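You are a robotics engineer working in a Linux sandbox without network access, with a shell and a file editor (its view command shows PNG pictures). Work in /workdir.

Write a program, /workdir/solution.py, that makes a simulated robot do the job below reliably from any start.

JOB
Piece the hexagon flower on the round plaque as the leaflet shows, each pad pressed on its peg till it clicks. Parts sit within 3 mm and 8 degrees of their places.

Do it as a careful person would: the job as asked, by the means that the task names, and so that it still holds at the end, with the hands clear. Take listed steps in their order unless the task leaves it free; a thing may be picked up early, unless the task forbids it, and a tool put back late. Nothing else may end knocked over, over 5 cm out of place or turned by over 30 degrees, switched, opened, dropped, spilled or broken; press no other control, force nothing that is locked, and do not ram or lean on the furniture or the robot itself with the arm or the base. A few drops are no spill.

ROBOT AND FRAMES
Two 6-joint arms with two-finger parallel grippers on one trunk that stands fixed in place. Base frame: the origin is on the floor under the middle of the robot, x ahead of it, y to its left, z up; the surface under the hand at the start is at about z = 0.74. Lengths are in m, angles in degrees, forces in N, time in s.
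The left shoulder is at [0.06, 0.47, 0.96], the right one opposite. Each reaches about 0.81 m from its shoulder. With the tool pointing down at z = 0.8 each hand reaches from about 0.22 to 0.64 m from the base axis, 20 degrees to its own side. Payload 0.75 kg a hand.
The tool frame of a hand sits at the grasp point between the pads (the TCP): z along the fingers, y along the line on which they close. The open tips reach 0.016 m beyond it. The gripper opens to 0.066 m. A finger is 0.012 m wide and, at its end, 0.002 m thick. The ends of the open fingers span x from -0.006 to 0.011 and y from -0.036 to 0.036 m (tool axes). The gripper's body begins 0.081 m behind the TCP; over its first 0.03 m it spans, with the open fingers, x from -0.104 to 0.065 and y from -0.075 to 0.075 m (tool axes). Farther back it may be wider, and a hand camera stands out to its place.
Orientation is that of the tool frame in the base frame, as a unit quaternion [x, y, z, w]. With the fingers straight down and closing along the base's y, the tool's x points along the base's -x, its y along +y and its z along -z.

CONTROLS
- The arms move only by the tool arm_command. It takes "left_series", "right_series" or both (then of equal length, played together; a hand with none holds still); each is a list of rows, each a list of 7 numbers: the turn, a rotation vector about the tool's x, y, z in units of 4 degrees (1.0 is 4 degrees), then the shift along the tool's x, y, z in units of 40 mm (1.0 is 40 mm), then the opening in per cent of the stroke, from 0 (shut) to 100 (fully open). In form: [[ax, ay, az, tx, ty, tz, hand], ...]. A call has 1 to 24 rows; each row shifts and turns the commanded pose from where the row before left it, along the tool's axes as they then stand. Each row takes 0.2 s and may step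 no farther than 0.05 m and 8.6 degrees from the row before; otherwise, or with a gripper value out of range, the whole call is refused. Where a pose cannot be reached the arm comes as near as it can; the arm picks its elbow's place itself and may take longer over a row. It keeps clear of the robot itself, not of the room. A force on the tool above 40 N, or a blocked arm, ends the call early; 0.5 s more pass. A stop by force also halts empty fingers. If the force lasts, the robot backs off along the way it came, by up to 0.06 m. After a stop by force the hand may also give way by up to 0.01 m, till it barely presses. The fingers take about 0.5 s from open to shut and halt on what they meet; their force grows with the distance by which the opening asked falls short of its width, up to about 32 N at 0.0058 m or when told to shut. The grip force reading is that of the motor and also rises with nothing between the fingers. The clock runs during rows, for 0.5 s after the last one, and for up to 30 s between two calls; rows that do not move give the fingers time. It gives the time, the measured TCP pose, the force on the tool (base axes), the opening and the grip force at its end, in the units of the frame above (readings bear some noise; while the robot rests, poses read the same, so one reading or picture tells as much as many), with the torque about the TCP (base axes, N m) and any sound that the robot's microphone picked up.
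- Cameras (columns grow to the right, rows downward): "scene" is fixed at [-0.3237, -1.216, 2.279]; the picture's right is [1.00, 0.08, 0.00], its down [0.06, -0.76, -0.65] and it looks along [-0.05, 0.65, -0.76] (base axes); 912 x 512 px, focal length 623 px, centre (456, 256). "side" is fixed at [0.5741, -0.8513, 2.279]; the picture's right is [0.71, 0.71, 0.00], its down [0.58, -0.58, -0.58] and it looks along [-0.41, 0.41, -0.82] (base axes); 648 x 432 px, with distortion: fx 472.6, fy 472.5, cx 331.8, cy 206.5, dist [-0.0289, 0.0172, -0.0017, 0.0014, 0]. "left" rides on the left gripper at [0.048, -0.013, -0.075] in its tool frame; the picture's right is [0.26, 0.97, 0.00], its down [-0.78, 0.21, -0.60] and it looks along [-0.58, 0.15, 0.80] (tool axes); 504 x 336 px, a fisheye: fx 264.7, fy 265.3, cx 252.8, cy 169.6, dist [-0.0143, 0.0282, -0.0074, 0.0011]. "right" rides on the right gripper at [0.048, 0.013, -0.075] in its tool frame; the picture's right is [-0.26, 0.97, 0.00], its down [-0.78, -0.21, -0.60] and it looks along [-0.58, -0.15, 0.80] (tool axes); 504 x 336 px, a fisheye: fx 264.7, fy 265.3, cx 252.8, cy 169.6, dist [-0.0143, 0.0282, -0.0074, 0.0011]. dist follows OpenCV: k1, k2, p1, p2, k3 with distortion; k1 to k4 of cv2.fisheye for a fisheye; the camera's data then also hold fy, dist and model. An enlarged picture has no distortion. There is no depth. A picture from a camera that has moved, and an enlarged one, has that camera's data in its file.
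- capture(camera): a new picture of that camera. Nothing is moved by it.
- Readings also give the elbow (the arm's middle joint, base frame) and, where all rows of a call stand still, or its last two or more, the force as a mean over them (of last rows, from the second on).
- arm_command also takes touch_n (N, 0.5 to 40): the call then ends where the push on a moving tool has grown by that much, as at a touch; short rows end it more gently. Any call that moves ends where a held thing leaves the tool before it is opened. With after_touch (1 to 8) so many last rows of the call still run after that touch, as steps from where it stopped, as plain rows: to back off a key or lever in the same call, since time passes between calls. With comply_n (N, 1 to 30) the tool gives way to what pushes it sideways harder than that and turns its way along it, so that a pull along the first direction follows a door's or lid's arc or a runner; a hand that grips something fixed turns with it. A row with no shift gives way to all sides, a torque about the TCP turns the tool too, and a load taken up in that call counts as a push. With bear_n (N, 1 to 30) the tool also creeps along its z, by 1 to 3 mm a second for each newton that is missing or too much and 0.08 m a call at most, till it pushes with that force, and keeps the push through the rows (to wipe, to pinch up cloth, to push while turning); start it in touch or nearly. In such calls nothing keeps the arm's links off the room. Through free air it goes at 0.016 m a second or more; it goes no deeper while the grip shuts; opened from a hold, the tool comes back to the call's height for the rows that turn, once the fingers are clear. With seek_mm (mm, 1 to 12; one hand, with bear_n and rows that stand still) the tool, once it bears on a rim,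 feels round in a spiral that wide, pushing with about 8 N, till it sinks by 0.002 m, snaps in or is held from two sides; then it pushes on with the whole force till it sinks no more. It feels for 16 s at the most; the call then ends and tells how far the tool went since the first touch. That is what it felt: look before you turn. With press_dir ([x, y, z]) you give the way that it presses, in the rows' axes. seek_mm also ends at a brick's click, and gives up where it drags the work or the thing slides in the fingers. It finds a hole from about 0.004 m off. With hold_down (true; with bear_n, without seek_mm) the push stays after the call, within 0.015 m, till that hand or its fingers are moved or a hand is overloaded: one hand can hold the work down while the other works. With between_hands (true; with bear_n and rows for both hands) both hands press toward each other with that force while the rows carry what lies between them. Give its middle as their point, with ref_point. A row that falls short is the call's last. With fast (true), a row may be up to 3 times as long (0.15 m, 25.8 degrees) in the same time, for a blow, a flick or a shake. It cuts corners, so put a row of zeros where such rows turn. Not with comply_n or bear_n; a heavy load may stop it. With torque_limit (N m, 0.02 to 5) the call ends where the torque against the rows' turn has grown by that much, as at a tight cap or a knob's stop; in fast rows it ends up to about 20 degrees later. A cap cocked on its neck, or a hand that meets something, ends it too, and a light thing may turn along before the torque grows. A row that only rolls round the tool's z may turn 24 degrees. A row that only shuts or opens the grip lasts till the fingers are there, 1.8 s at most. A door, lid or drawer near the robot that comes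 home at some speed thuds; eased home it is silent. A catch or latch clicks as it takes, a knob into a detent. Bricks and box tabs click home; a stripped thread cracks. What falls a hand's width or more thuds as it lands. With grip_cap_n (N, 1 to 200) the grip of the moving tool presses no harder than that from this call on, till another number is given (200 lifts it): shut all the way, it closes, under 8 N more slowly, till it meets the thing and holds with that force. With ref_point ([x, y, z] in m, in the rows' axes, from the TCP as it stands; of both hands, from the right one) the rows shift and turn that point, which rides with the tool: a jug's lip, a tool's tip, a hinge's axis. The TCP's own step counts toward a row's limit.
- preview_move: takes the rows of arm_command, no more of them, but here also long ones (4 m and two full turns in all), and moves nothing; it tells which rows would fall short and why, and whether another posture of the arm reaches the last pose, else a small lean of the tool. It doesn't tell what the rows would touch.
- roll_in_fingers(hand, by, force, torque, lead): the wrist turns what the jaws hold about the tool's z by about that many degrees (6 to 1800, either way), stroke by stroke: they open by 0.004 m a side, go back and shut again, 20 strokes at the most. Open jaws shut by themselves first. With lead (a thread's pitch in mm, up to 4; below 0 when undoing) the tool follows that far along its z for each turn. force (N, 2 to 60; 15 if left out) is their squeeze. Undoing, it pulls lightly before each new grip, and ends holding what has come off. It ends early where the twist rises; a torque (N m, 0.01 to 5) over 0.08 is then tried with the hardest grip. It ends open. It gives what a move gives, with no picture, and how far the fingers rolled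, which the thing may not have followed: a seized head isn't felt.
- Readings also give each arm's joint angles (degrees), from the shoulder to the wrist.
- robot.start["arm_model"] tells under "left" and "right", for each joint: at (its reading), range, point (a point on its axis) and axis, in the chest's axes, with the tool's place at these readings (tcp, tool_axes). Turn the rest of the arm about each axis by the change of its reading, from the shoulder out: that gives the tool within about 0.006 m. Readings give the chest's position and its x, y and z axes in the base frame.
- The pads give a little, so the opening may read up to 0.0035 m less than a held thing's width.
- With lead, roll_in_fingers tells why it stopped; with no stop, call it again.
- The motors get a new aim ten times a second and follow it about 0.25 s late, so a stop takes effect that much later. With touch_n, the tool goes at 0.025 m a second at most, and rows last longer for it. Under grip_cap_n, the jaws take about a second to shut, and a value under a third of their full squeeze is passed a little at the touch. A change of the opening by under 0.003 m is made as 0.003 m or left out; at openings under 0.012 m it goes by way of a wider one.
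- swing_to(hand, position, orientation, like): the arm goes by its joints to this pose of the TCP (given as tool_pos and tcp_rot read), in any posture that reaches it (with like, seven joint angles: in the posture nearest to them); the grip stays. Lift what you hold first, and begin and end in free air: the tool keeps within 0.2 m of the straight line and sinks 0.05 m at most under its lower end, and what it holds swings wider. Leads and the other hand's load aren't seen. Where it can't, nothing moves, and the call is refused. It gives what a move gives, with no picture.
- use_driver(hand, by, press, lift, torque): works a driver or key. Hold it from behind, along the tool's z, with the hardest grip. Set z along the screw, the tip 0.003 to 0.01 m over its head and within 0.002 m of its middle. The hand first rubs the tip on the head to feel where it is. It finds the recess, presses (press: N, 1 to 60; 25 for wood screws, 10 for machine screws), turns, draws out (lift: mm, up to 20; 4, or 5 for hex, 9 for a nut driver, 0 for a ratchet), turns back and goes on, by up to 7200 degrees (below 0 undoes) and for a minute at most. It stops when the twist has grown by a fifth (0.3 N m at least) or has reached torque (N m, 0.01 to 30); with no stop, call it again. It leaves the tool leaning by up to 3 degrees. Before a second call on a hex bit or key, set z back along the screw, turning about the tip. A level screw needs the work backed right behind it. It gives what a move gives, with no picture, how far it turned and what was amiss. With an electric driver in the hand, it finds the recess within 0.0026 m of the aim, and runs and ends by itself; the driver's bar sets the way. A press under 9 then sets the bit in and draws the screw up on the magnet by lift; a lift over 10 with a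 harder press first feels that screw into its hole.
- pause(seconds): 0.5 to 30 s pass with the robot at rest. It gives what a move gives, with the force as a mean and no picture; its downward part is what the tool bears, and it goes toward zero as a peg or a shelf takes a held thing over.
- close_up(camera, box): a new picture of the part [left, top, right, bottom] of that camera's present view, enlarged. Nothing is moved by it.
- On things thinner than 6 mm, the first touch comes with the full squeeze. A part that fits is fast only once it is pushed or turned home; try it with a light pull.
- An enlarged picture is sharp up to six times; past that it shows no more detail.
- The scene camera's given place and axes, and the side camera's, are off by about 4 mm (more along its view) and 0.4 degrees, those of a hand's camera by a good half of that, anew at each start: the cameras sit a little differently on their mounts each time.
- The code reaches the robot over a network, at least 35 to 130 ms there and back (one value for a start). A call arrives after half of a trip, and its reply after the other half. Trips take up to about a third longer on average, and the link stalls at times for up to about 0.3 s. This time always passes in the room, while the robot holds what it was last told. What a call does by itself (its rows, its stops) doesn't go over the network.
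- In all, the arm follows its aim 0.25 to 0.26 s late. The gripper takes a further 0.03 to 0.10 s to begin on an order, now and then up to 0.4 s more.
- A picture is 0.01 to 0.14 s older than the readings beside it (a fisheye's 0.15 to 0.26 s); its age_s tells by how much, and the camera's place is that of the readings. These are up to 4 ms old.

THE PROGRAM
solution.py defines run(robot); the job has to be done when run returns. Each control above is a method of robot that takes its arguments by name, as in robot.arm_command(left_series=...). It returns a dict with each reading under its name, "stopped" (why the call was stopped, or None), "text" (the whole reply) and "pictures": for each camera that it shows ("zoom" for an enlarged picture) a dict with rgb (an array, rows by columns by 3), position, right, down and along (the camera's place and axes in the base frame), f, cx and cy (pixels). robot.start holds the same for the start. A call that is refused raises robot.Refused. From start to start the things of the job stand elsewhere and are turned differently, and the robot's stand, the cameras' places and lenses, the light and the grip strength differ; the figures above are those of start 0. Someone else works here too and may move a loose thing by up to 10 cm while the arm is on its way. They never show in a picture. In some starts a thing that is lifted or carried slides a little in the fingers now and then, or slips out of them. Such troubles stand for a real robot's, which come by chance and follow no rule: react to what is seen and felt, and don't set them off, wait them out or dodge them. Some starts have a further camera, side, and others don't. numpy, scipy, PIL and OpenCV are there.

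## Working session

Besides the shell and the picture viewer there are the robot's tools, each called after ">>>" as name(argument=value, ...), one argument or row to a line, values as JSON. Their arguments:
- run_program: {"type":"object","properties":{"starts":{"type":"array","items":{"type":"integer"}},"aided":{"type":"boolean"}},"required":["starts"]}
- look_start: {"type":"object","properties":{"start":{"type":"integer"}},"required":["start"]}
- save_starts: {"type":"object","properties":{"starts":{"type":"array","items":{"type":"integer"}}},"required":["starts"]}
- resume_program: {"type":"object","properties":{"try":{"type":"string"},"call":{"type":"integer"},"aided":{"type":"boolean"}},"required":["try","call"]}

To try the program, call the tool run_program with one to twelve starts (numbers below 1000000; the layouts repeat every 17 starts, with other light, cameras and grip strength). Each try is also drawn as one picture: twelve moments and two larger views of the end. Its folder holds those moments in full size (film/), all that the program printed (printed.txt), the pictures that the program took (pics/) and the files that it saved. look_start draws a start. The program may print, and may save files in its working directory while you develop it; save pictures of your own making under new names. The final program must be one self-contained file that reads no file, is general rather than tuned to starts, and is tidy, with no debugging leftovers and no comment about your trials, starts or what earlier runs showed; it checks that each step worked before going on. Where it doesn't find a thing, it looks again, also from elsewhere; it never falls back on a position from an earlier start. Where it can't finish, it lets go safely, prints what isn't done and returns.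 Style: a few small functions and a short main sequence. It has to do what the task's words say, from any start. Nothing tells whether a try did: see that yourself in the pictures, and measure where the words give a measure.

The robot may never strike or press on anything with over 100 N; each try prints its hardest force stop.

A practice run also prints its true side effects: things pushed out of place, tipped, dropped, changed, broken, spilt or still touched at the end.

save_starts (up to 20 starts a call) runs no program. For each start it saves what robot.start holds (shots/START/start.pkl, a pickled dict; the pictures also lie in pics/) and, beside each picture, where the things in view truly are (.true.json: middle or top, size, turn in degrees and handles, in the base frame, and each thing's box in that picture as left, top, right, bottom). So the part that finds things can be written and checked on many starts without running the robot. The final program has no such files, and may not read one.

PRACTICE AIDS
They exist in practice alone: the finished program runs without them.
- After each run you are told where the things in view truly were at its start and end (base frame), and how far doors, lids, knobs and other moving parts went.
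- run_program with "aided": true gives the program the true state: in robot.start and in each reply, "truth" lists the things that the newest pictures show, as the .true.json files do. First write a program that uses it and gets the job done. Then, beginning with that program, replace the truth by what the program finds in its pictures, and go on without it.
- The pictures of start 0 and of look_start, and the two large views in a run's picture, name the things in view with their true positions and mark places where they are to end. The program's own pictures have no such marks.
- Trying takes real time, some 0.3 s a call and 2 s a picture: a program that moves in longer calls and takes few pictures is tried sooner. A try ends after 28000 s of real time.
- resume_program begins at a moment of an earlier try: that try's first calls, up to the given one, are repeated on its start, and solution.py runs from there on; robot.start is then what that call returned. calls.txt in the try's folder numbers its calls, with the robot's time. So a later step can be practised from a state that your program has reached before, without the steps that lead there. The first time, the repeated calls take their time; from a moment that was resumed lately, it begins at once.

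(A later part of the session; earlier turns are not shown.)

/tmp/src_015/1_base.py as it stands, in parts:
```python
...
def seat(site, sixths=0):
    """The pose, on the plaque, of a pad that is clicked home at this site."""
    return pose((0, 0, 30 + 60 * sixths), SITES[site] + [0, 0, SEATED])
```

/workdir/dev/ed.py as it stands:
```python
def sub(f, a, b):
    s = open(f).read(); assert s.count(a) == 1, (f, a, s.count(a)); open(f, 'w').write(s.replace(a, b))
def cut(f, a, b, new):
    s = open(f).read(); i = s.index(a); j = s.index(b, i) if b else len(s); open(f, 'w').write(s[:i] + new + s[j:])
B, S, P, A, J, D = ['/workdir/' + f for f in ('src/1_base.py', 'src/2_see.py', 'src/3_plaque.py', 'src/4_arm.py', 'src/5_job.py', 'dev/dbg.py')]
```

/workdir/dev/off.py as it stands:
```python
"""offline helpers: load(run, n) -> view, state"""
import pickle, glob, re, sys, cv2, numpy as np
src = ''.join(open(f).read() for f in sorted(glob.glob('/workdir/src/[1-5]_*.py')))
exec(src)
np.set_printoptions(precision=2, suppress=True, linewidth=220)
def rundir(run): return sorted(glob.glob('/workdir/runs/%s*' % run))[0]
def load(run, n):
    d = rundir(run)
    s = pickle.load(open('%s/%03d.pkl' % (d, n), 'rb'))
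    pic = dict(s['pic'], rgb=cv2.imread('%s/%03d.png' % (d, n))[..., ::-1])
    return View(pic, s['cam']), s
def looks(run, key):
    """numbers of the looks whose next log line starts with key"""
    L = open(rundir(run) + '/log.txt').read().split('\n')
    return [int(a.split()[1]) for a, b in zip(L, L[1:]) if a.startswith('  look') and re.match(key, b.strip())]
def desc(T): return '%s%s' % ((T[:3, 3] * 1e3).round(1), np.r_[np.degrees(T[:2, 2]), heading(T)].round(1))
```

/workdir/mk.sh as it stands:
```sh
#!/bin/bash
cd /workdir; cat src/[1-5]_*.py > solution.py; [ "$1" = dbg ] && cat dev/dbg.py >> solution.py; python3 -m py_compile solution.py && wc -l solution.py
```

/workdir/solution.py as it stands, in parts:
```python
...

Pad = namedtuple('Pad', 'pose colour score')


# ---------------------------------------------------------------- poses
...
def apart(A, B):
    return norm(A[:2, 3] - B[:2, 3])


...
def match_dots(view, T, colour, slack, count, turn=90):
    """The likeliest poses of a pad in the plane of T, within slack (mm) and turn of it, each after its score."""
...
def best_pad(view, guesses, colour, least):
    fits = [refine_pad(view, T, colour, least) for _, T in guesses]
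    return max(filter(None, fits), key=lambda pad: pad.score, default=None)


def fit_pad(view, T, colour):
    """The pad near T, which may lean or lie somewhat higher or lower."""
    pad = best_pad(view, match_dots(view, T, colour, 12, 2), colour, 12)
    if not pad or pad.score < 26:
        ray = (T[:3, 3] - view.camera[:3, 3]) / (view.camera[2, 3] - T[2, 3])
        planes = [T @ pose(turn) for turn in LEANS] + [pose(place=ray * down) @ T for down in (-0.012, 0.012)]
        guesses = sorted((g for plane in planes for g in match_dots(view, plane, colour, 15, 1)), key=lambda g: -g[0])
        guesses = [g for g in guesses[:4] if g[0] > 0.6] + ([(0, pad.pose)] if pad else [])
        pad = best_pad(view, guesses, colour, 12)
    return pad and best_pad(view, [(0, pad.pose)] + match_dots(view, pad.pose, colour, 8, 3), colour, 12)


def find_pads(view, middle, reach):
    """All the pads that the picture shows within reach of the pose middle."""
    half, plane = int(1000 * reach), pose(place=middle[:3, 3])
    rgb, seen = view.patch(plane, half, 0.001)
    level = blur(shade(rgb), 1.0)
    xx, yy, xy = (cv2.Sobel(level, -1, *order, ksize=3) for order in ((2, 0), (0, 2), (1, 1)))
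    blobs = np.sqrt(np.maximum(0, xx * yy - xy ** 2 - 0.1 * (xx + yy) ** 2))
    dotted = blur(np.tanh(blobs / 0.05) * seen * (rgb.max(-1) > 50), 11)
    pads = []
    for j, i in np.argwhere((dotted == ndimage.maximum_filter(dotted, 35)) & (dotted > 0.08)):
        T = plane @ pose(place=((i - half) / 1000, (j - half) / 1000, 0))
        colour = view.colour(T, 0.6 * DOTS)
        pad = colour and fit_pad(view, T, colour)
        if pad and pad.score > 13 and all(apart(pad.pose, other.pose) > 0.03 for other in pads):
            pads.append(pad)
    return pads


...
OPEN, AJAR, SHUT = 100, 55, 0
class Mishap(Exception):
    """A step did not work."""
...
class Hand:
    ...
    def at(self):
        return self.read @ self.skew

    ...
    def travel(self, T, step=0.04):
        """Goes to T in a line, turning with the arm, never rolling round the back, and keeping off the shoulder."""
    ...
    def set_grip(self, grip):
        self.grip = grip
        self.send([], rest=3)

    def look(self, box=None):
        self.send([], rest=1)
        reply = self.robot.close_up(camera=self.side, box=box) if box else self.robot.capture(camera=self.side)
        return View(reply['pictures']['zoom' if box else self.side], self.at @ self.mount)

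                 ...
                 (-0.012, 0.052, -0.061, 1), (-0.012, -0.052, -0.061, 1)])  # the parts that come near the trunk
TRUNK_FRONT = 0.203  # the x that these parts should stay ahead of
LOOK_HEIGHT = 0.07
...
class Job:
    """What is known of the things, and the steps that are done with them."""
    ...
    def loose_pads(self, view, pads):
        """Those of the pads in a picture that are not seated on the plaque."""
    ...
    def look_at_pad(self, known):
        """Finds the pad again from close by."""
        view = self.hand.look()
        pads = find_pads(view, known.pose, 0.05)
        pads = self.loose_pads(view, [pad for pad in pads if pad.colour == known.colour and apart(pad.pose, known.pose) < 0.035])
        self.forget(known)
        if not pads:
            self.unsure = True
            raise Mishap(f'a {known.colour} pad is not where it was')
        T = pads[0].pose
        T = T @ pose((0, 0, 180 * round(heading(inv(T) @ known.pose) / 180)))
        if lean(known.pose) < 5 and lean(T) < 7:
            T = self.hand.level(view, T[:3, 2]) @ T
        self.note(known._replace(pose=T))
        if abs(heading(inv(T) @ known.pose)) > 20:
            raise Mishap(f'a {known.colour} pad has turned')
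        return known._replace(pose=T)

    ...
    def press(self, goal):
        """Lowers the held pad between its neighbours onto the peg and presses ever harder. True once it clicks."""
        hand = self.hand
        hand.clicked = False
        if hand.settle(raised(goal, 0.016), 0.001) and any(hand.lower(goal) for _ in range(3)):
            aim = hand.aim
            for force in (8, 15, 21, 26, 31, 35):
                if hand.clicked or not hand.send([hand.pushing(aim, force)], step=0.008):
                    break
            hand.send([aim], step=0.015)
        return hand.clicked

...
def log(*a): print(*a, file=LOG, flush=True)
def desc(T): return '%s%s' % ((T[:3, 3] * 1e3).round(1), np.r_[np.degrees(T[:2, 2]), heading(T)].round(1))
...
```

View /workdir/v/a.png

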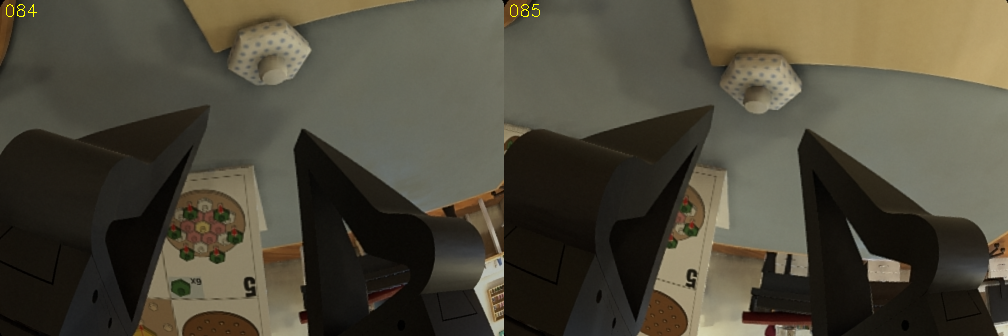

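```bash
cd /workdir; cat > /tmp/ed3.py <<'EOF'
exec(open('/workdir/dev/ed.py').read())
sub(J, "TRUNK_FRONT = 0.203", "TRUNK_FRONT = 0.21")
sub(J, "(8, 15, 21, 26, 31, 35)", "(8, 15, 21, 26, 31, 35, 39)")
sub(J, """        pads = find_pads(view, known.pose, 0.05)
        pads = self.loose_pads(view, [pad for pad in pads if pad.colour == known.colour and apart(pad.pose, known.pose) < 0.035])
""", """        pads = filter(None, find_pads(view, known.pose, 0.05) + [fit_pad(view, known.pose, known.colour)])
        pads = [pad for pad in pads if pad.colour == known.colour and apart(pad.pose, known.pose) < 0.035]
        pads = self.loose_pads(view, sorted(pads, key=lambda pad: -pad.score))
""")
sub(S, """    return pad and best_pad(view, [(0, pad.pose)] + match_dots(view, pad.pose, colour, 8, 3), colour, 12)
""", """    pad = pad and best_pad(view, [(0, pad.pose)] + match_dots(view, pad.pose, colour, 8, 3), colour, 12)
    return pad if pad and pad.score > 13 else None
""")
sub(S, "if pad and pad.score > 13 and all(apart", "if pad and all(apart")
EOF
python3 /tmp/ed3.py; grep -n "fit_pad" src/*.py
cat > dev/chaos.py <<'EOF'


# ======== practice only: lets go of some pads on the way to the plaque
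TAKES = [0]; RNG = [None]
_take0 = Job.take
def _chaos_take(j, hand, pad, grasp):
    _take0(j, hand, pad, grasp); TAKES[0] += 1
    if RNG[0] is None: RNG[0] = np.random.default_rng(int(1e4 * abs(j.plaque[1, 3])))
    if TAKES[0] in (3, 7, 12, 17):
        share = RNG[0].uniform(0.1, 1.0); T = hand.at.copy(); T[:2, 3] += share * (j.plaque[:2, 3] + RNG[0].uniform(-0.06, 0.06, 2) - T[:2, 3])
        try: hand.travel(T)
        except Mishap: pass
        log('DROP', pad.colour, desc(hand.at @ j.held.pose), 'share %.2f' % share); print('drop', pad.colour, (hand.at @ j.held.pose)[:3, 3].round(3))
        hand.set_grip(32); hand.set_grip(SHUT); hand.look()
        raise Mishap('dropped')
Job.take = _chaos_take
EOF
./mk.sh dbg; cat dev/chaos.py >> solution.py; python3 -m py_compile solution.py
```

```text
src/2_see.py:183:def fit_pad(view, T, colour):
src/2_see.py:208:        pad = colour and fit_pad(view, T, colour)
src/3_plaque.py:101:        pad = fit_pad(view, P, COLOURS[site])
src/5_job.py:112:        pads = filter(None, find_pads(view, known.pose, 0.05) + [fit_pad(view, known.pose, known.colour)])
1064 solution.py
```

```bash
cd /workdir; cat > /tmp/ed4.py <<'EOF'
exec(open('/workdir/dev/ed.py').read())
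sub(S, """    pad = pad and best_pad(view, [(0, pad.pose)] + match_dots(view, pad.pose, colour, 8, 3), colour, 12)
    return pad if pad and pad.score > 13 else None
""", """    return pad and best_pad(view, [(0, pad.pose)] + match_dots(view, pad.pose, colour, 8, 3), colour, 12)
""")
sub(S, "if pad and all(apart", "if pad and pad.score > FAIR and all(apart")
sub(S, "pad.score < 26:", "pad.score < GOOD:")
sub(B, """Pad = namedtuple('Pad', 'pose colour score')
""", """Pad = namedtuple('Pad', 'pose colour score')
FAIR, GOOD = 13, 26  # the score from which a loose pad counts as seen, and as seen beyond doubt
""")
sub(J, """        pads = filter(None, find_pads(view, known.pose, 0.05) + [fit_pad(view, known.pose, known.colour)])
        pads = [pad for pad in pads if pad.colour == known.colour and apart(pad.pose, known.pose) < 0.035]
""", """        pads = [pad for pad in find_pads(view, known.pose, 0.05) + [fit_pad(view, known.pose, known.colour)]
                if pad and pad.score > FAIR and pad.colour == known.colour and apart(pad.pose, known.pose) < 0.035]
""")
EOF
python3 /tmp/ed4.py; ./mk.sh dbg; cat dev/chaos.py >> solution.py; python3 -m py_compile solution.py; rm -rf /tmp/src_016; cp -r src /tmp/src_016
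```

```text
1064 solution.py
```

>>> run_program(
  starts=[18,20,23,24,30,31],
)

```text
start 18: the program ran to its end; ended at 3483 s after 1763 calls; force stops 0; side effects: none; picture: runs/016_start18/film.png
truly, at the start (base frame, m): round plaque middle [0.376, 0.159, 0.751], turned -92.0 degrees; hexagon pad middle [0.289, 0.359, 0.761], turned -88.0 degrees; hexagon pad middle [0.361, -0.076, 0.761], turned -92.0 degrees; hexagon pad middle [0.463, 0.526, 0.761], turned 146.0 degrees; hexagon pad middle [0.268, -0.043, 0.761], turned -106.0 degrees; hexagon pad middle [0.435, -0.152, 0.761], turned -92.0 degrees; hexagon pad middle [0.36, 0.51, 0.761], turned -88.0 degrees; hexagon pad middle [0.479, 0.434, 0.761], turned 94.0 degrees; hexagon pad middle [0.573, 0.383, 0.757], turned -3.0 degrees; hexagon pad middle [0.286, 0.433, 0.761], turned -88.0 degrees; hexagon pad middle [0.528, -0.241, 0.761], turned -69.0 degrees; hexagon pad middle [0.255, 0.537, 0.761], turned -9.0 degrees; hexagon pad middle [0.433, -0.226, 0.761], turned -92.0 degrees; hexagon pad middle [0.26, -0.195, 0.761], turned -49.0 degrees; hexagon pad middle [0.51, -0.104, 0.761], turned -7.0 degrees; hexagon pad middle [0.443, 0.365, 0.761], turned -88.0 degrees
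truly, at the end (base frame, m): round plaque middle [0.375, 0.16, 0.751], turned -92.0 degrees; hexagon pad middle [0.375, 0.16, 0.769], turned -91.0 degrees; hexagon pad middle [0.374, 0.112, 0.769], turned -32.0 degrees; hexagon pad middle [0.417, 0.182, 0.769], turned 89.0 degrees; hexagon pad middle [0.333, 0.137, 0.769], turned -92.0 degrees; hexagon pad middle [0.416, 0.135, 0.769], turned -32.0 degrees; hexagon pad middle [0.377, 0.208, 0.769], turned -92.0 degrees; hexagon pad middle [0.334, 0.185, 0.769], turned 29.0 degrees; hexagon pad middle [0.458, 0.157, 0.769], turned 28.0 degrees; hexagon pad middle [0.286, 0.433, 0.761], turned -88.0 degrees; hexagon pad middle [0.331, 0.089, 0.769], turned -32.0 degrees; hexagon pad middle [0.255, 0.537, 0.761], turned -9.0 degrees; hexagon pad middle [0.433, -0.226, 0.761], turned -92.0 degrees; hexagon pad middle [0.26, -0.195, 0.761], turned -49.0 degrees; hexagon pad middle [0.414, 0.087, 0.769], turned 28.0 degrees; hexagon pad middle [0.443, 0.365, 0.761], turned -88.0 degrees
drop red [0.4 0.3 0.8]
dropped
drop red [ 0.4 -0.   0.8]
dropped
drop white [0.5 0.3 0.8]
dropped
no white pad can be brought to its peg
no white pad can be brought to its peg
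no white pad can be brought to its peg
no white pad can be brought to its peg
no white pad can be brought to its peg
no white pad can be brought to its peg
no white pad can be brought to its peg
no white pad can be brought to its peg
no white pad can be brought to its peg
no white pad can be brought to its peg
no white pad can be brought to its peg
no white pad can be brought to its peg
no white pad can be brought to its peg
no white pad can be brought to its peg
Not done, still to be pressed on: white, green, green, green, green, green, green
{'press': 13, 'fail': 1, 'stops': 0, 'relays': 1, 'sup': 312} pics 431 real 5540

start 20: the program ran to its end; ended at 3013 s after 1814 calls; force stops 0; side effects: none; picture: runs/016_start20/film.png
truly, at the start (base frame, m): round plaque middle [0.452, -0.017, 0.751], turned 5.0 degrees; hexagon pad middle [0.285, 0.206, 0.761], turned -90.0 degrees; hexagon pad middle [0.361, -0.226, 0.761], turned -90.0 degrees; hexagon pad middle [0.439, 0.354, 0.761], turned -90.0 degrees; hexagon pad middle [0.261, -0.215, 0.761], turned 128.0 degrees; hexagon pad middle [0.438, -0.3, 0.761], turned -90.0 degrees; hexagon pad middle [0.361, 0.372, 0.761], turned 99.0 degrees; hexagon pad middle [0.439, 0.28, 0.761], turned -90.0 degrees; hexagon pad middle [0.563, 0.174, 0.758], turned -26.0 degrees; hexagon pad middle [0.285, 0.28, 0.761], turned -90.0 degrees; hexagon pad middle [0.346, -0.409, 0.761], turned 66.0 degrees; hexagon pad middle [0.285, 0.354, 0.761], turned -90.0 degrees; hexagon pad middle [0.475, -0.4, 0.761], turned -22.0 degrees; hexagon pad middle [0.284, -0.3, 0.761], turned -90.0 degrees; hexagon pad middle [0.518, -0.245, 0.761], turned 146.0 degrees; hexagon pad middle [0.439, 0.206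, 0.761], turned -90.0 degrees
truly, at the end (base frame, m): round plaque middle [0.446, -0.011, 0.751], turned 6.0 degrees; hexagon pad middle [0.446, -0.011, 0.769], turned -174.0 degrees; hexagon pad middle [0.493, -0.006, 0.769], turned -54.0 degrees; hexagon pad middle [0.398, -0.016, 0.769], turned -174.0 degrees; hexagon pad middle [0.426, -0.055, 0.769], turned 66.0 degrees; hexagon pad middle [0.474, -0.05, 0.769], turned -54.0 degrees; hexagon pad middle [0.418, 0.028, 0.769], turned -54.0 degrees; hexagon pad middle [0.465, 0.032, 0.769], turned 6.0 degrees; hexagon pad middle [0.513, 0.037, 0.769], turned -54.0 degrees; hexagon pad middle [0.35, -0.021, 0.769], turned -114.0 degrees; hexagon pad middle [0.378, -0.06, 0.769], turned -174.0 degrees; hexagon pad middle [0.389, 0.066, 0.769], turned 6.0 degrees; hexagon pad middle [0.454, -0.094, 0.769], turned 6.0 degrees; hexagon pad middle [0.541, -0.001, 0.769], turned -115.0 degrees; hexagon pad middle [0.522, -0.045, 0.769], turned -174.0 degrees; hexagon pad middle [0.407, -0.099, 0.769], turned -174.0 degrees
drop red [ 0.4 -0.1  0.8]
dropped
drop red [0.4 0.  0.8]
dropped
a red pad is not where it was
drop white [ 0.4 -0.2  0.8]
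dropped
drop green [ 0.4 -0.   0.8]
dropped
a green pad is not where it was
no green pad can be brought to its peg
no green pad can be brought to its peg
no green pad can be brought to its peg
a green pad is not where it was
no green pad can be brought to its peg
All pads are clicked home.
{'press': 21, 'fail': 2, 'stops': 0, 'relays': 0, 'sup': 90} pics 389 real 4666

start 23: the program ran to its end; ended at 2944 s after 1843 calls; force stops 0; side effects: none; picture: runs/016_start23/film.png
truly, at the start (base frame, m): round plaque middle [0.463, 0.042, 0.751], turned -94.0 degrees; hexagon pad middle [0.335, 0.256, 0.761], turned -90.0 degrees; hexagon pad middle [0.409, -0.178, 0.761], turned -89.0 degrees; hexagon pad middle [0.518, 0.406, 0.761], turned 139.0 degrees; hexagon pad middle [0.313, -0.157, 0.761], turned 2.0 degrees; hexagon pad middle [0.552, -0.252, 0.761], turned -74.0 degrees; hexagon pad middle [0.412, 0.404, 0.761], turned -90.0 degrees; hexagon pad middle [0.589, 0.432, 0.761], turned 0.0 degrees; hexagon pad middle [0.595, 0.241, 0.761], turned 178.0 degrees; hexagon pad middle [0.335, 0.33, 0.761], turned -90.0 degrees; hexagon pad middle [0.411, -0.326, 0.761], turned -89.0 degrees; hexagon pad middle [0.335, 0.404, 0.761], turned -90.0 degrees; hexagon pad middle [0.55, -0.356, 0.761], turned -177.0 degrees; hexagon pad middle [0.321, -0.255, 0.761], turned 7.0 degrees; hexagon pad middle [0.498, -0.153, 0.761], turned 129.0 degrees; hexagon pad middle [0.496, 0.221, 0.761], turned 95.0 degrees
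truly, at the end (base frame, m): round plaque middle [0.46, 0.042, 0.751], turned -93.0 degrees; hexagon pad middle [0.46, 0.042, 0.769], turned -93.0 degrees; hexagon pad middle [0.418, 0.021, 0.769], turned -33.0 degrees; hexagon pad middle [0.42, 0.069, 0.769], turned 88.0 degrees; hexagon pad middle [0.501, 0.016, 0.769], turned 26.0 degrees; hexagon pad middle [0.458, -0.006, 0.769], turned -33.0 degrees; hexagon pad middle [0.463, 0.09, 0.769], turned -93.0 degrees; hexagon pad middle [0.503, 0.064, 0.769], turned -33.0 degrees; hexagon pad middle [0.506, 0.112, 0.769], turned -153.0 degrees; hexagon pad middle [0.335, 0.33, 0.761], turned -90.0 degrees; hexagon pad middle [0.377, 0.047, 0.769], turned -93.0 degrees; hexagon pad middle [0.335, 0.404, 0.761], turned -90.0 degrees; hexagon pad middle [0.498, -0.032, 0.769], turned -154.0 degrees; hexagon pad middle [0.32, -0.258, 0.761], turned 8.0 degrees; hexagon pad middle [0.415, -0.027, 0.769], turned 86.0 degrees; hexagon pad middle [0.496, 0.221, 0.761], turned 95.0 degrees
drop red [0.5 0.1 0.8]
dropped
a red pad is not where it was
drop red [ 0.4 -0.1  0.8]
dropped
drop white [ 0.5 -0.1  0.8]
dropped
drop white [ 0.4 -0.   0.8]
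dropped
no white pad can be brought to its peg
no white pad can be brought to its peg
no white pad can be brought to its peg
no white pad can be brought to its peg
no white pad can be brought to its peg
no white pad can be brought to its peg
no white pad can be brought to its peg
no white pad can be brought to its peg
no white pad can be brought to its peg
no white pad can be brought to its peg
no white pad can be brought to its peg
no white pad can be brought to its peg
no white pad can be brought to its peg
Not done, still to be pressed on: white, green, green, green, green, green, green
{'press': 12, 'fail': 0, 'stops': 0, 'relays': 1, 'sup': 84} pics 453 real 4413

start 24: the program ran to its end; ended at 2717 s after 1425 calls; force stops 0; side effects: none; picture: runs/016_start24/film.png
truly, at the start (base frame, m): round plaque middle [0.38, 0.177, 0.751], turned -89.0 degrees; hexagon pad middle [0.237, 0.376, 0.761], turned -42.0 degrees; hexagon pad middle [0.318, -0.019, 0.761], turned -90.0 degrees; hexagon pad middle [0.389, 0.554, 0.761], turned -90.0 degrees; hexagon pad middle [0.241, -0.019, 0.761], turned -90.0 degrees; hexagon pad middle [0.482, -0.113, 0.761], turned -157.0 degrees; hexagon pad middle [0.312, 0.554, 0.761], turned -90.0 degrees; hexagon pad middle [0.479, 0.57, 0.761], turned 121.0 degrees; hexagon pad middle [0.515, 0.437, 0.758], turned -123.0 degrees; hexagon pad middle [0.23, 0.461, 0.761], turned -104.0 degrees; hexagon pad middle [0.317, -0.167, 0.761], turned -90.0 degrees; hexagon pad middle [0.235, 0.554, 0.761], turned -90.0 degrees; hexagon pad middle [0.43, -0.196, 0.761], turned -119.0 degrees; hexagon pad middle [0.24, -0.093, 0.761], turned -90.0 degrees; hexagon pad middle [0.395, -0.019, 0.761],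 turned -90.0 degrees; hexagon pad middle [0.389, 0.406, 0.761], turned -90.0 degrees
truly, at the end (base frame, m): round plaque middle [0.38, 0.177, 0.751], turned -89.0 degrees; hexagon pad middle [0.38, 0.177, 0.769], turned -89.0 degrees; hexagon pad middle [0.38, 0.225, 0.769], turned -29.0 degrees; hexagon pad middle [0.339, 0.153, 0.769], turned 151.0 degrees; hexagon pad middle [0.422, 0.202, 0.769], turned -89.0 degrees; hexagon pad middle [0.381, 0.129, 0.769], turned -149.0 degrees; hexagon pad middle [0.422, 0.154, 0.769], turned -149.0 degrees; hexagon pad middle [0.435, 0.305, 0.764], turned 132.0 degrees; hexagon pad middle [0.515, 0.437, 0.758], turned -123.0 degrees; hexagon pad middle [0.23, 0.461, 0.761], turned -104.0 degrees; hexagon pad middle [0.317, -0.167, 0.761], turned -90.0 degrees; hexagon pad middle [0.235, 0.554, 0.761], turned -90.0 degrees; hexagon pad middle [0.43, -0.196, 0.761], turned -119.0 degrees; hexagon pad middle [0.24, -0.093, 0.761], turned -90.0 degrees; hexagon pad middle [0.395, -0.019, 0.761], turned -90.0 degrees; hexagon pad middle [0.389, 0.406, 0.761], turned -90.0 degrees
drop red [0.4 0.3 0.8]
dropped
drop red [ 0.5 -0.   0.8]
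dropped
no red pad can be brought to its peg
no red pad can be brought to its peg
no red pad can be brought to its peg
no red pad can be brought to its peg
no red pad can be brought to its peg
no red pad can be brought to its peg
no red pad can be brought to its peg
no red pad can be brought to its peg
no red pad can be brought to its peg
no red pad can be brought to its peg
no red pad can be brought to its peg
no red pad can be brought to its peg
no red pad can be brought to its peg
no red pad can be brought to its peg
Not done, still to be pressed on: red, white, white, white, white, white, white, green, green, green, green, green, green
{'press': 6, 'fail': 0, 'stops': 0, 'relays': 1, 'sup': 125} pics 392 real 4537

start 30: the program ran to its end; ended at 3197 s after 1825 calls; force stops 0; side effects: none; picture: runs/016_start30/film.png
truly, at the start (base frame, m): round plaque middle [0.485, 0.021, 0.751], turned -90.0 degrees; hexagon pad middle [0.308, 0.251, 0.761], turned 98.0 degrees; hexagon pad middle [0.409, -0.178, 0.761], turned -89.0 degrees; hexagon pad middle [0.476, 0.41, 0.761], turned -87.0 degrees; hexagon pad middle [0.314, -0.168, 0.761], turned 122.0 degrees; hexagon pad middle [0.523, -0.251, 0.761], turned 144.0 degrees; hexagon pad middle [0.399, 0.405, 0.761], turned -87.0 degrees; hexagon pad middle [0.48, 0.336, 0.761], turned -87.0 degrees; hexagon pad middle [0.667, 0.252, 0.753], turned -158.0 degrees; hexagon pad middle [0.326, 0.327, 0.761], turned -87.0 degrees; hexagon pad middle [0.411, -0.357, 0.761], turned -52.0 degrees; hexagon pad middle [0.322, 0.401, 0.761], turned -87.0 degrees; hexagon pad middle [0.489, -0.324, 0.761], turned -89.0 degrees; hexagon pad middle [0.334, -0.254, 0.761], turned -89.0 degrees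; hexagon pad middle [0.521, -0.175, 0.761], turned -1.0 degrees; hexagon pad middle [0.513, 0.261, 0.761], turned 123.0 degrees
truly, at the end (base frame, m): round plaque middle [0.481, 0.025, 0.751], turned -89.0 degrees; hexagon pad middle [0.481, 0.025, 0.769], turned 151.0 degrees; hexagon pad middle [0.44, 0.0, 0.769], turned -89.0 degrees; hexagon pad middle [0.48, 0.073, 0.769], turned -89.0 degrees; hexagon pad middle [0.523, 0.002, 0.769], turned 151.0 degrees; hexagon pad middle [0.482, -0.023, 0.769], turned 151.0 degrees; hexagon pad middle [0.522, 0.05, 0.769], turned -150.0 degrees; hexagon pad middle [0.439, 0.048, 0.769], turned -149.0 degrees; hexagon pad middle [0.521, 0.098, 0.769], turned -148.0 degrees; hexagon pad middle [0.326, 0.327, 0.761], turned -87.0 degrees; hexagon pad middle [0.441, -0.048, 0.769], turned 90.0 degrees; hexagon pad middle [0.322, 0.401, 0.761], turned -87.0 degrees; hexagon pad middle [0.404, -0.03, 0.779], turned -125.0 degrees; hexagon pad middle [0.334, -0.254, 0.761], turned -89.0 degrees; hexagon pad middle [0.524, -0.046, 0.769], turned -29.0 degrees; hexagon pad middle [0.512, 0.261, 0.761], turned 123.0 degrees
drop red [0.5 0.1 0.8]
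dropped
drop red [ 0.4 -0.   0.8]
dropped
a red pad has turned
drop white [ 0.4 -0.   0.8]
dropped
no white pad can be brought to its peg
no white pad can be brought to its peg
no white pad can be brought to its peg
no white pad can be brought to its peg
no white pad can be brought to its peg
no white pad can be brought to its peg
no white pad can be brought to its peg
no white pad can be brought to its peg
no white pad can be brought to its peg
no white pad can be brought to its peg
no white pad can be brought to its peg
no white pad can be brought to its peg
no white pad can be brought to its peg
no white pad can be brought to its peg
Not done, still to be pressed on: white, green, green, green, green, green, green
{'press': 13, 'fail': 1, 'stops': 0, 'relays': 0, 'sup': 220} pics 449 real 5120

start 31: the program ran to its end; ended at 1929 s after 1387 calls; force stops 0; side effects: none; picture: runs/016_start31/film.png
truly, at the start (base frame, m): round plaque middle [0.508, 0.18, 0.751], turned -91.0 degrees; hexagon pad middle [0.306, 0.403, 0.761], turned -6.0 degrees; hexagon pad middle [0.404, -0.02, 0.761], turned -87.0 degrees; hexagon pad middle [0.525, 0.56, 0.761], turned -111.0 degrees; hexagon pad middle [0.313, 0.007, 0.761], turned -147.0 degrees; hexagon pad middle [0.576, -0.125, 0.761], turned -76.0 degrees; hexagon pad middle [0.41, 0.588, 0.761], turned 112.0 degrees; hexagon pad middle [0.489, 0.48, 0.761], turned -90.0 degrees; hexagon pad middle [0.564, 0.448, 0.761], turned 13.0 degrees; hexagon pad middle [0.335, 0.48, 0.761], turned -90.0 degrees; hexagon pad middle [0.413, -0.178, 0.761], turned 2.0 degrees; hexagon pad middle [0.335, 0.554, 0.761], turned -90.0 degrees; hexagon pad middle [0.49, -0.163, 0.761], turned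 -87.0 degrees; hexagon pad middle [0.332, -0.098, 0.761], turned -87.0 degrees; hexagon pad middle [0.585, -0.051, 0.761], turned 12.0 degrees; hexagon pad middle [0.489, 0.406, 0.761], turned -90.0 degrees
truly, at the end (base frame, m): round plaque middle [0.507, 0.18, 0.751], turned -91.0 degrees; hexagon pad middle [0.507, 0.18, 0.769], turned -31.0 degrees; hexagon pad middle [0.548, 0.156, 0.769], turned -31.0 degrees; hexagon pad middle [0.549, 0.204, 0.769], turned -151.0 degrees; hexagon pad middle [0.465, 0.157, 0.769], turned -151.0 degrees; hexagon pad middle [0.466, 0.205, 0.769], turned -90.0 degrees; hexagon pad middle [0.508, 0.228, 0.769], turned 89.0 degrees; hexagon pad middle [0.506, 0.132, 0.769], turned -91.0 degrees; hexagon pad middle [0.547, 0.108, 0.769], turned -90.0 degrees; hexagon pad middle [0.424, 0.23, 0.769], turned 150.0 degrees; hexagon pad middle [0.59, 0.179, 0.769], turned 29.0 degrees; hexagon pad middle [0.508, 0.276, 0.769], turned -91.0 degrees; hexagon pad middle [0.549, 0.252, 0.769], turned -31.0 degrees; hexagon pad middle [0.505, 0.084, 0.769], turned -91.0 degrees; hexagon pad middle [0.466, 0.253, 0.769], turned 89.0 degrees; hexagon pad middle [0.423, 0.134, 0.769], turned -151.0 degrees
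drop red [0.5 0.2 0.8]
dropped
drop red [0.5 0.1 0.8]
dropped
drop white [0.5 0.3 0.8]
dropped
drop white [0.5 0.1 0.8]
dropped
All pads are clicked home.
{'press': 19, 'fail': 0, 'stops': 0, 'relays': 5, 'sup': 122} pics 226 real 2679
```

```bash
cd /workdir; for r in 18 20 23 24 30 31; do echo $r; grep -A1 "^DROP" runs/016_start$r/log.txt | grep -v "^--" | cut -c1-90 | paste - - | cut -c1-110; done
```

```text
18
DROP red [377.9 276.8 812.1][1.7 0.4 3.9] share 0.70	  look 033 left t=300 real=532 q [ 30.  19. 111.   2.  52
DROP red [359.6 -16.8 785.5][ 1.9 -4.1 -0.7] share 0.15	  look 074 left t=661 real=1077 q [58. 44. 73.  0. 48.
DROP white [517.4 329.5 800.9][ 15.1   1.5 -92.9] share 0.21	  look 115 left t=1031 real=1600 q [  19.   44.  
20
DROP red [391.2 -72.  821.6][2.6 0.7 1. ] share 0.84	  look 033 right t=292 real=477 q [ 50.  37.  77.   0.  6
DROP red [407.1   7.6 818.5][ 2.5 -1.  -0.9] share 0.87	  look 074 left t=646 real=993 q [56. 47. 60. -9. 64. 
DROP white [ 377.9 -201.4  824.7][ 1.9  0.1 47.1] share 0.50	  look 143 right t=1204 real=1829 q [ 39.  24. 10
DROP green [421.5 -12.4 821.4][2.5 1.  0.6] share 0.91	  look 189 right t=1603 real=2387 q [53. 64. 26. -3. 92
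23
DROP red [458.5 136.7 818.9][ 4.1  1.  49.1] share 0.82	  look 033 left t=291 real=476 q [38. 45. 63.  3. 77. 
DROP red [358.8 -68.6 820. ][  1.1   1.2 -86.6] share 0.44	  look 093 right t=737 real=1113 q [ 51.  30.  91. 
DROP white [ 457.5 -117.3  816.1][1.9 0.6 2.2] share 0.55	  look 140 right t=1110 real=1624 q [40. 52. 50.  5.
DROP white [400.6 -13.4 796.2][ 0.  -2.5 32.6] share 0.68	  look 181 left t=1445 real=2063 q [ 52.  41.  79.  
24
DROP red [431.7 296.7 819.3][ 2.7  0.5 32.4] share 0.66	  look 033 left t=273 real=478 q [ 25.  24. 101.  -0. 
DROP red [458.4  -0.7 818.6][  1.7   0.1 -67. ] share 0.89	  look 071 right t=554 real=896 q [50. 69. 16. -0. 
30
DROP red [508.3  80.8 818.8][ 2.2 -0.5  4. ] share 0.94	  look 033 left t=286 real=494 q [41. 55. 45. -0. 74. 
DROP red [403.1 -28.1 817. ][ 1.7  0.5 29.5] share 0.61	  look 071 right t=600 real=959 q [ 50.  43.  68.   7.
DROP white [428.7 -44.1 816.4][ 5.  -0.5 -2. ] share 0.98	  look 115 right t=996 real=1534 q [51. 45. 64. -7. 
31
DROP red [543.6 236.9 818.7][ 0.6 -0.3 -0.2] share 0.80	  look 033 left t=270 real=445 q [25. 46. 62.  1. 73. 
DROP red [481.2 106.5 796. ][ 2.1 -4.   4.6] share 0.63	  look 071 left t=573 real=875 q [42. 43. 71. -2. 55. 
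DROP white [493.1 320.5 805.5][  3.3   0.2 -77.3] share 0.61	  look 112 left t=931 real=1374 q [18. 34. 86.  2
DROP white [461.2 108.6 802.8][ 2.1 -3.5  3. ] share 0.59	  look 155 left t=1284 real=1806 q [42. 40. 77. -2. 
```

```bash
cd /workdir; f=""; for r in 18 20 23 24 30 31; do for n in $(grep -A1 "^DROP" runs/016_start$r/log.txt | grep look | awk '{print $2}'); do f="$f runs/016_start$r/$n.png"; done; done; python3 - $f <<'EOF'
import sys,cv2,numpy as np
t=[]
for f in sys.argv[1:]:
    im=cv2.imread(f)[0:230,120:380]; im=np.clip(im*(230/np.percentile(im,99.5)),0,255).astype(np.uint8).copy(); cv2.putText(im,f.split('start')[1][:-4],(3,15),0,.5,(0,255,255),1); t.append(im)
while len(t)%6: t.append(0*t[0])
cv2.imwrite('v/a.png',np.vstack([np.hstack(t[i:i+6]) for i in range(0,len(t),6)]))
EOF
```

```text
(no output)
```

View /workdir/v/a.png

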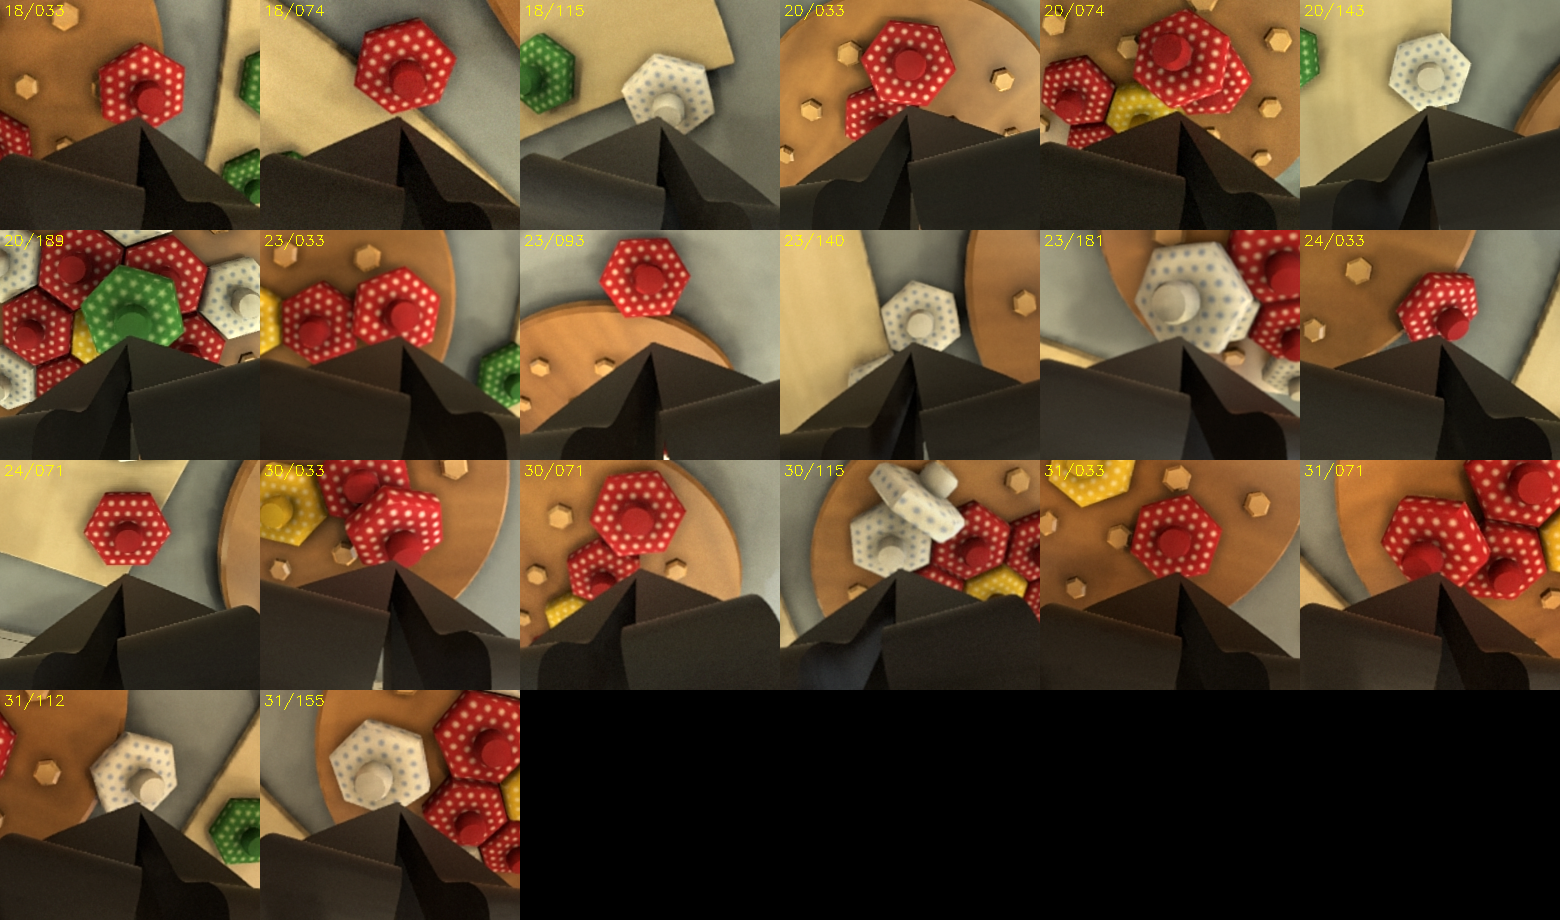

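```bash
cd /workdir; python3 - <<'EOF'
import re
for r,col,n0 in ((18,'white',115),(23,'white',181),(24,'red',71),(30,'white',115),(20,'green',189)):
    L=open('runs/016_start%d/log.txt'%r).read().split('\n'); i0=[i for i,l in enumerate(L) if l.startswith('  look %03d'%n0)][0]
    print(r); k=0; last=0
    for l in L[i0:]:
        if l.startswith('  look'): last=l.split()[1]
        if l.startswith('SURVEY'):
            k+=1
            if k>5: break
            print('  survey ending',last,l[7:60])
        elif l.startswith('     '+col) and (r!=20 or 380<float(re.findall(r'[\d.]+',l)[1])<470 and abs(float(re.findall(r'-?[\d.]+',l)[2]))<80): print('  ',l)
EOF
```

```text
18
  survey ending 139 plaque [377.9 162.2 762. ][-0.4  0.3 28.5] 11 pads 
        white 34 [ 531.5 -244.2  759.6][-0.  -0.3 20.9] 
        white 36 [ 352.1 -261.3  763. ][  1.2   0.4 -61.8] 
        white 37 [ 514.5 -107.3  759.4][ 0.4 -0.2 83. ] 
        white 37 [517.1 324.2 759.4][  1.4 -13.6  87.1] 
        white 48 [ 437.1 -229.3  759.6][-1.8  0.2 -1.8]
  survey ending 179 plaque [377.4 162.  762.4][-0.3  0.2 28.5] 7 pads 
        white 50 [ 435.9 -228.5  760.7][-0.5  2.  -1.8]
  survey ending 199 plaque [377.  164.3 762. ][-0.1 -0.1 28.6] 7 pads 
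        white 43 [ 438.1 -229.3  758.9][-0.8  0.1 -1.6]
  survey ending 219 plaque [377.2 163.6 763.5][ 0.1  0.  28.6] 7 pads 
        white 46 [ 436.8 -226.4  760.9][ 0.5  1.5 -2. ]
  survey ending 243 plaque [377.1 163.2 762.1][-0.2  0.1 28.6] 7 pads 
        white 49 [ 437.4 -230.3  759.1][-1.2  1.  -1.8]
23
  survey ending 201 plaque [460.1  48.3 760.9][  0.7  -0.2 -33.2] 7 pads 
  survey ending 221 plaque [462.7  46.7 762.8][ -0.   -0.  -33.2] 7 pads 
  survey ending 245 plaque [463.2  46.1 763.7][  0.    0.1 -33.2] 7 pads 
  survey ending 265 plaque [463.4  45.5 763.5][ -0.1   0.2 -33.3] 7 pads 
  survey ending 285 plaque [464.9  46.3 764.5][ -0.4   0.1 -33.2] 7 pads 
24
  survey ending 091 plaque [386.8 182.1 761.9][ -0.2   0.4 -26.8] 13 pads
        red 42 [470.1   7.  759.8][ -0.2  -0.  -62.8] 
  survey ending 120 plaque [381.9 180.6 761.3][ -0.5   0.3 -25.9] 12 pads
  survey ending 140 plaque [381.3 178.1 761. ][ -0.4   0.3 -25.9] 12 pads
  survey ending 160 plaque [386.1 177.9 761.2][ -0.6   0.1 -26. ] 12 pads
  survey ending 180 plaque [381.8 177.2 760.9][ -0.8   0.2 -25.7] 12 pads
30
  survey ending 139 plaque [482.   24.3 761.5][ -0.    0.1 -88.9] 9 pads 
        white 28 [669.  245.9 755.1][  0.2   2.  -68.2] 
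        white 37 [ 317.6 -345.1  761.5][  2.5   1.5 -49.6] 
        white 39 [ 529.7 -190.   761.3][ 0.2  0.7 84.7]
  survey ending 177 plaque [481.4  24.3 762.1][ -0.1   0.2 -88.6] 6 pads 
  survey ending 197 plaque [481.5  24.2 762.8][ -0.2   0.4 -88.4] 6 pads 
  survey ending 217 plaque [480.7  24.5 761.8][  0.    0.1 -88.8] 6 pads 
  survey ending 241 plaque [480.5  25.2 761.5][  0.    0.1 -88.6] 6 pads 
20
  survey ending 209 plaque [443.  -12.9 760. ][  0.1  -0.6 -55. ] 5 pads 
  survey ending 254 plaque [444.7 -16.2 762.2][ -0.    0.3 -55.3] 1 pads 
        green 23 [429.  -46.2 763.5][  0.9  14.  -62.9]
  survey ending 279 plaque [443.8 -16.4 763. ][ -0.1   0.5 -55.2] 0 pads
  survey ending 299 plaque [446.8  -8.1 761. ][  0.5  -0.3 -54.6] 0 pads
  survey ending 319 plaque [449.9  -9.2 762. ][ -0.2  -0.1 -54.5] 0 pads
```

```bash
cd /workdir; grep "^PLAN\|RECOVER\|    pad" runs/016_start18/log.txt | awk '/^PLAN/{print; n=0; next} /RECOVER/{print; next} {n++; if(n==2) print}' | cut -c1-150 | head -48; cat > /tmp/t.py <<'EOF'
exec(open('/workdir/dev/off.py').read())
v,s=load('016_start18',179); print(s['filled'],[ (i,(s['plaque']@seat(i))[:2,3]) for i in range(7,13) if i not in s['filled']])
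EOF
python3 /tmp/t.py; ls shots | head -30
```

```text
PLAN left yellow [288.9 361.3 762.3][-0.6 -0.   2.8] tilt 0 cost 0.1 site 0 
    pad 45 [288.7 362.1 761.3][-0. -0.  3.] moved [0.7 0.2 0.3]
PLAN left red [466.5 526.7 763. ][-1.9  0.1 56. ] tilt 0 cost 0.0 site 6 
    pad 42 [463.2 524.8 761.7][-0.   0.  56.4] moved [-0.5  0.7  0.5]
PLAN left red [482.3 435.1 764.2][-0.6  0.5  4. ] tilt 0 cost 0.1 site 1 
    pad 47 [478.5 434.  761.5][ 0.  -0.   4.2] moved [0.6 0.4 0.2]
RECOVER Mishap('dropped') pic 33 width 0.0
PLAN left red [378.7 278.3 772.4][-1.5 13.   4.3] tilt 10 cost 0.8 site 2 
    pad 45 [377.1 281.7 772.1][-1.1 10.6  4.6] moved [ 0.6 -0.1  0.1]
PLAN left red [357.7 507.6 760.4][-1.2  0.4  2.8] tilt 0 cost 0.2 site 4 
    pad 45 [359.2 509.3 761.5][-0.   0.   2.7] moved [ 0.1 -0.3  0.2]
PLAN left red [273.6 -46.7 760.1][  0.9   0.7 -16. ] tilt 8 cost 0.4 site 1 
    pad 42 [272.2 -36.9 757.5][ -0.   -0.  -15.3] moved [ 0.8  0.9 -0.2]
PLAN left red [366.1 -79.4 759.4][-0.1  0.4 -1.8] tilt 21 cost 2.4 site 5 
    pad 35 [364.4 -69.  756.8][-0.  -0.  -1.1] moved [0.5 0.3 0.2]
RECOVER Mishap('dropped') pic 74 width 0.0
PLAN left red [359.2 -14.7 755.8][-0.2 11.  -1. ] tilt 0 cost 0.4 site 3 
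    pad 48 [359.5 -13.2 754.7][ 0.9  9.2 -1.3] moved [ 0.3 -0.1  0.2]
PLAN right red [ 442.  -158.7  760.8][-1.3  1.4 -2.2] tilt 0 cost 4.2 site None [272.2 -36.9 757.5][ -0.   -0.  -15.3]
    pad 46 [ 438.5 -155.6  758.4][-0.  -0.  -0.5] moved [-0.4 -0.3 -0.5]
PLAN left red [272.5 -34.1 756.7][-1.1 -0.5 45.1] tilt 0 cost 0.1 site 5 
    pad 47 [269.5 -21.8 755.7][ 1.6 13.7 42.6] moved [-0.5  0.8 -0.3]
PLAN left white [362.6 437.2 763.2][-0.1  2.6  2.7] tilt 0 cost 0.0 site 11 
    pad 44 [362.5 437.1 761.2][ 0.  -0.   2.8] moved [1.1 0.8 0.3]
PLAN left white [572.2 383.4 759. ][ 12.3   0.3 -92.8] tilt 10 cost 1.2 site 12 
    pad 41 [572.6 384.4 758.3][ 12.    0.4 -92.7] moved [ 0.3 -0.1  0.3]
RECOVER Mishap('dropped') pic 115 width 0.0
PLAN left white [517.1 324.2 759.4][  1.4 -13.6  87.1] tilt 0 cost 0.6 site 12 
    pad 33 [515.4 325.4 759.5][  1.7 -13.9  87.5] moved [ 0.1 -0.1  0.6]
PLAN right white [ 531.5 -244.2  759.6][-0.  -0.3 20.9] tilt 21 cost 4.0 site 8 
    pad 29 [ 527.5 -238.3  755.8][-0.   0.  22.7] moved [-0.5 -0.8  0. ]
PLAN right white [ 514.5 -107.3  759.4][ 0.4 -0.2 83. ] tilt 26 cost 5.2 site 10 
    pad 29 [ 513.1 -104.6  757.2][ 0.   0.  83.9] moved [1.5 0.1 1.2]
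PLAN right white [ 352.1 -261.3  763. ][  1.2   0.4 -61.8] tilt 31 cost 7.3 site 7 
    pad 28 [ 357.9 -259.   765.3][  0.    0.  -61.8] moved [2.3 3.1 2.3]
RECOVER Mishap('no white pad can be brought to its peg') pic 159 width 0.0364
RECOVER Mishap('no white pad can be brought to its peg') pic 179 width 0.0655
RECOVER Mishap('no white pad can be brought to its peg') pic 199 width 0.066
RECOVER Mishap('no white pad can be brought to its peg') pic 219 width 0.0655
RECOVER Mishap('no white pad can be brought to its peg') pic 243 width 0.066
RECOVER Mishap('no white pad can be brought to its peg') pic 263 width 0.0655
RECOVER Mishap('no white pad can be brought to its peg') pic 283 width 0.066
RECOVER Mishap('no white pad can be brought to its peg') pic 303 width 0.0655
RECOVER Mishap('no white pad can be brought to its peg') pic 327 width 0.066
RECOVER Mishap('no white pad can be brought to its peg') pic 347 width 0.0655
RECOVER Mishap('no white pad can be brought to its peg') pic 367 width 0.066
RECOVER Mishap('no white pad can be brought to its peg') pic 387 width 0.0655
RECOVER Mishap('no white pad can be brought to its peg') pic 411 width 0.066
{0: 5, 6: 5, 2: 4, 4: 5, 1: 5, 3: 0, 5: 0, 11: 5, 12: 1, 8: 0, 10: 1, 7: 0} [(9, array([0.34, 0.24]))]
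0
1
10
11
12
13
14
15
16
2
3
4
5
6
7
8
9
```

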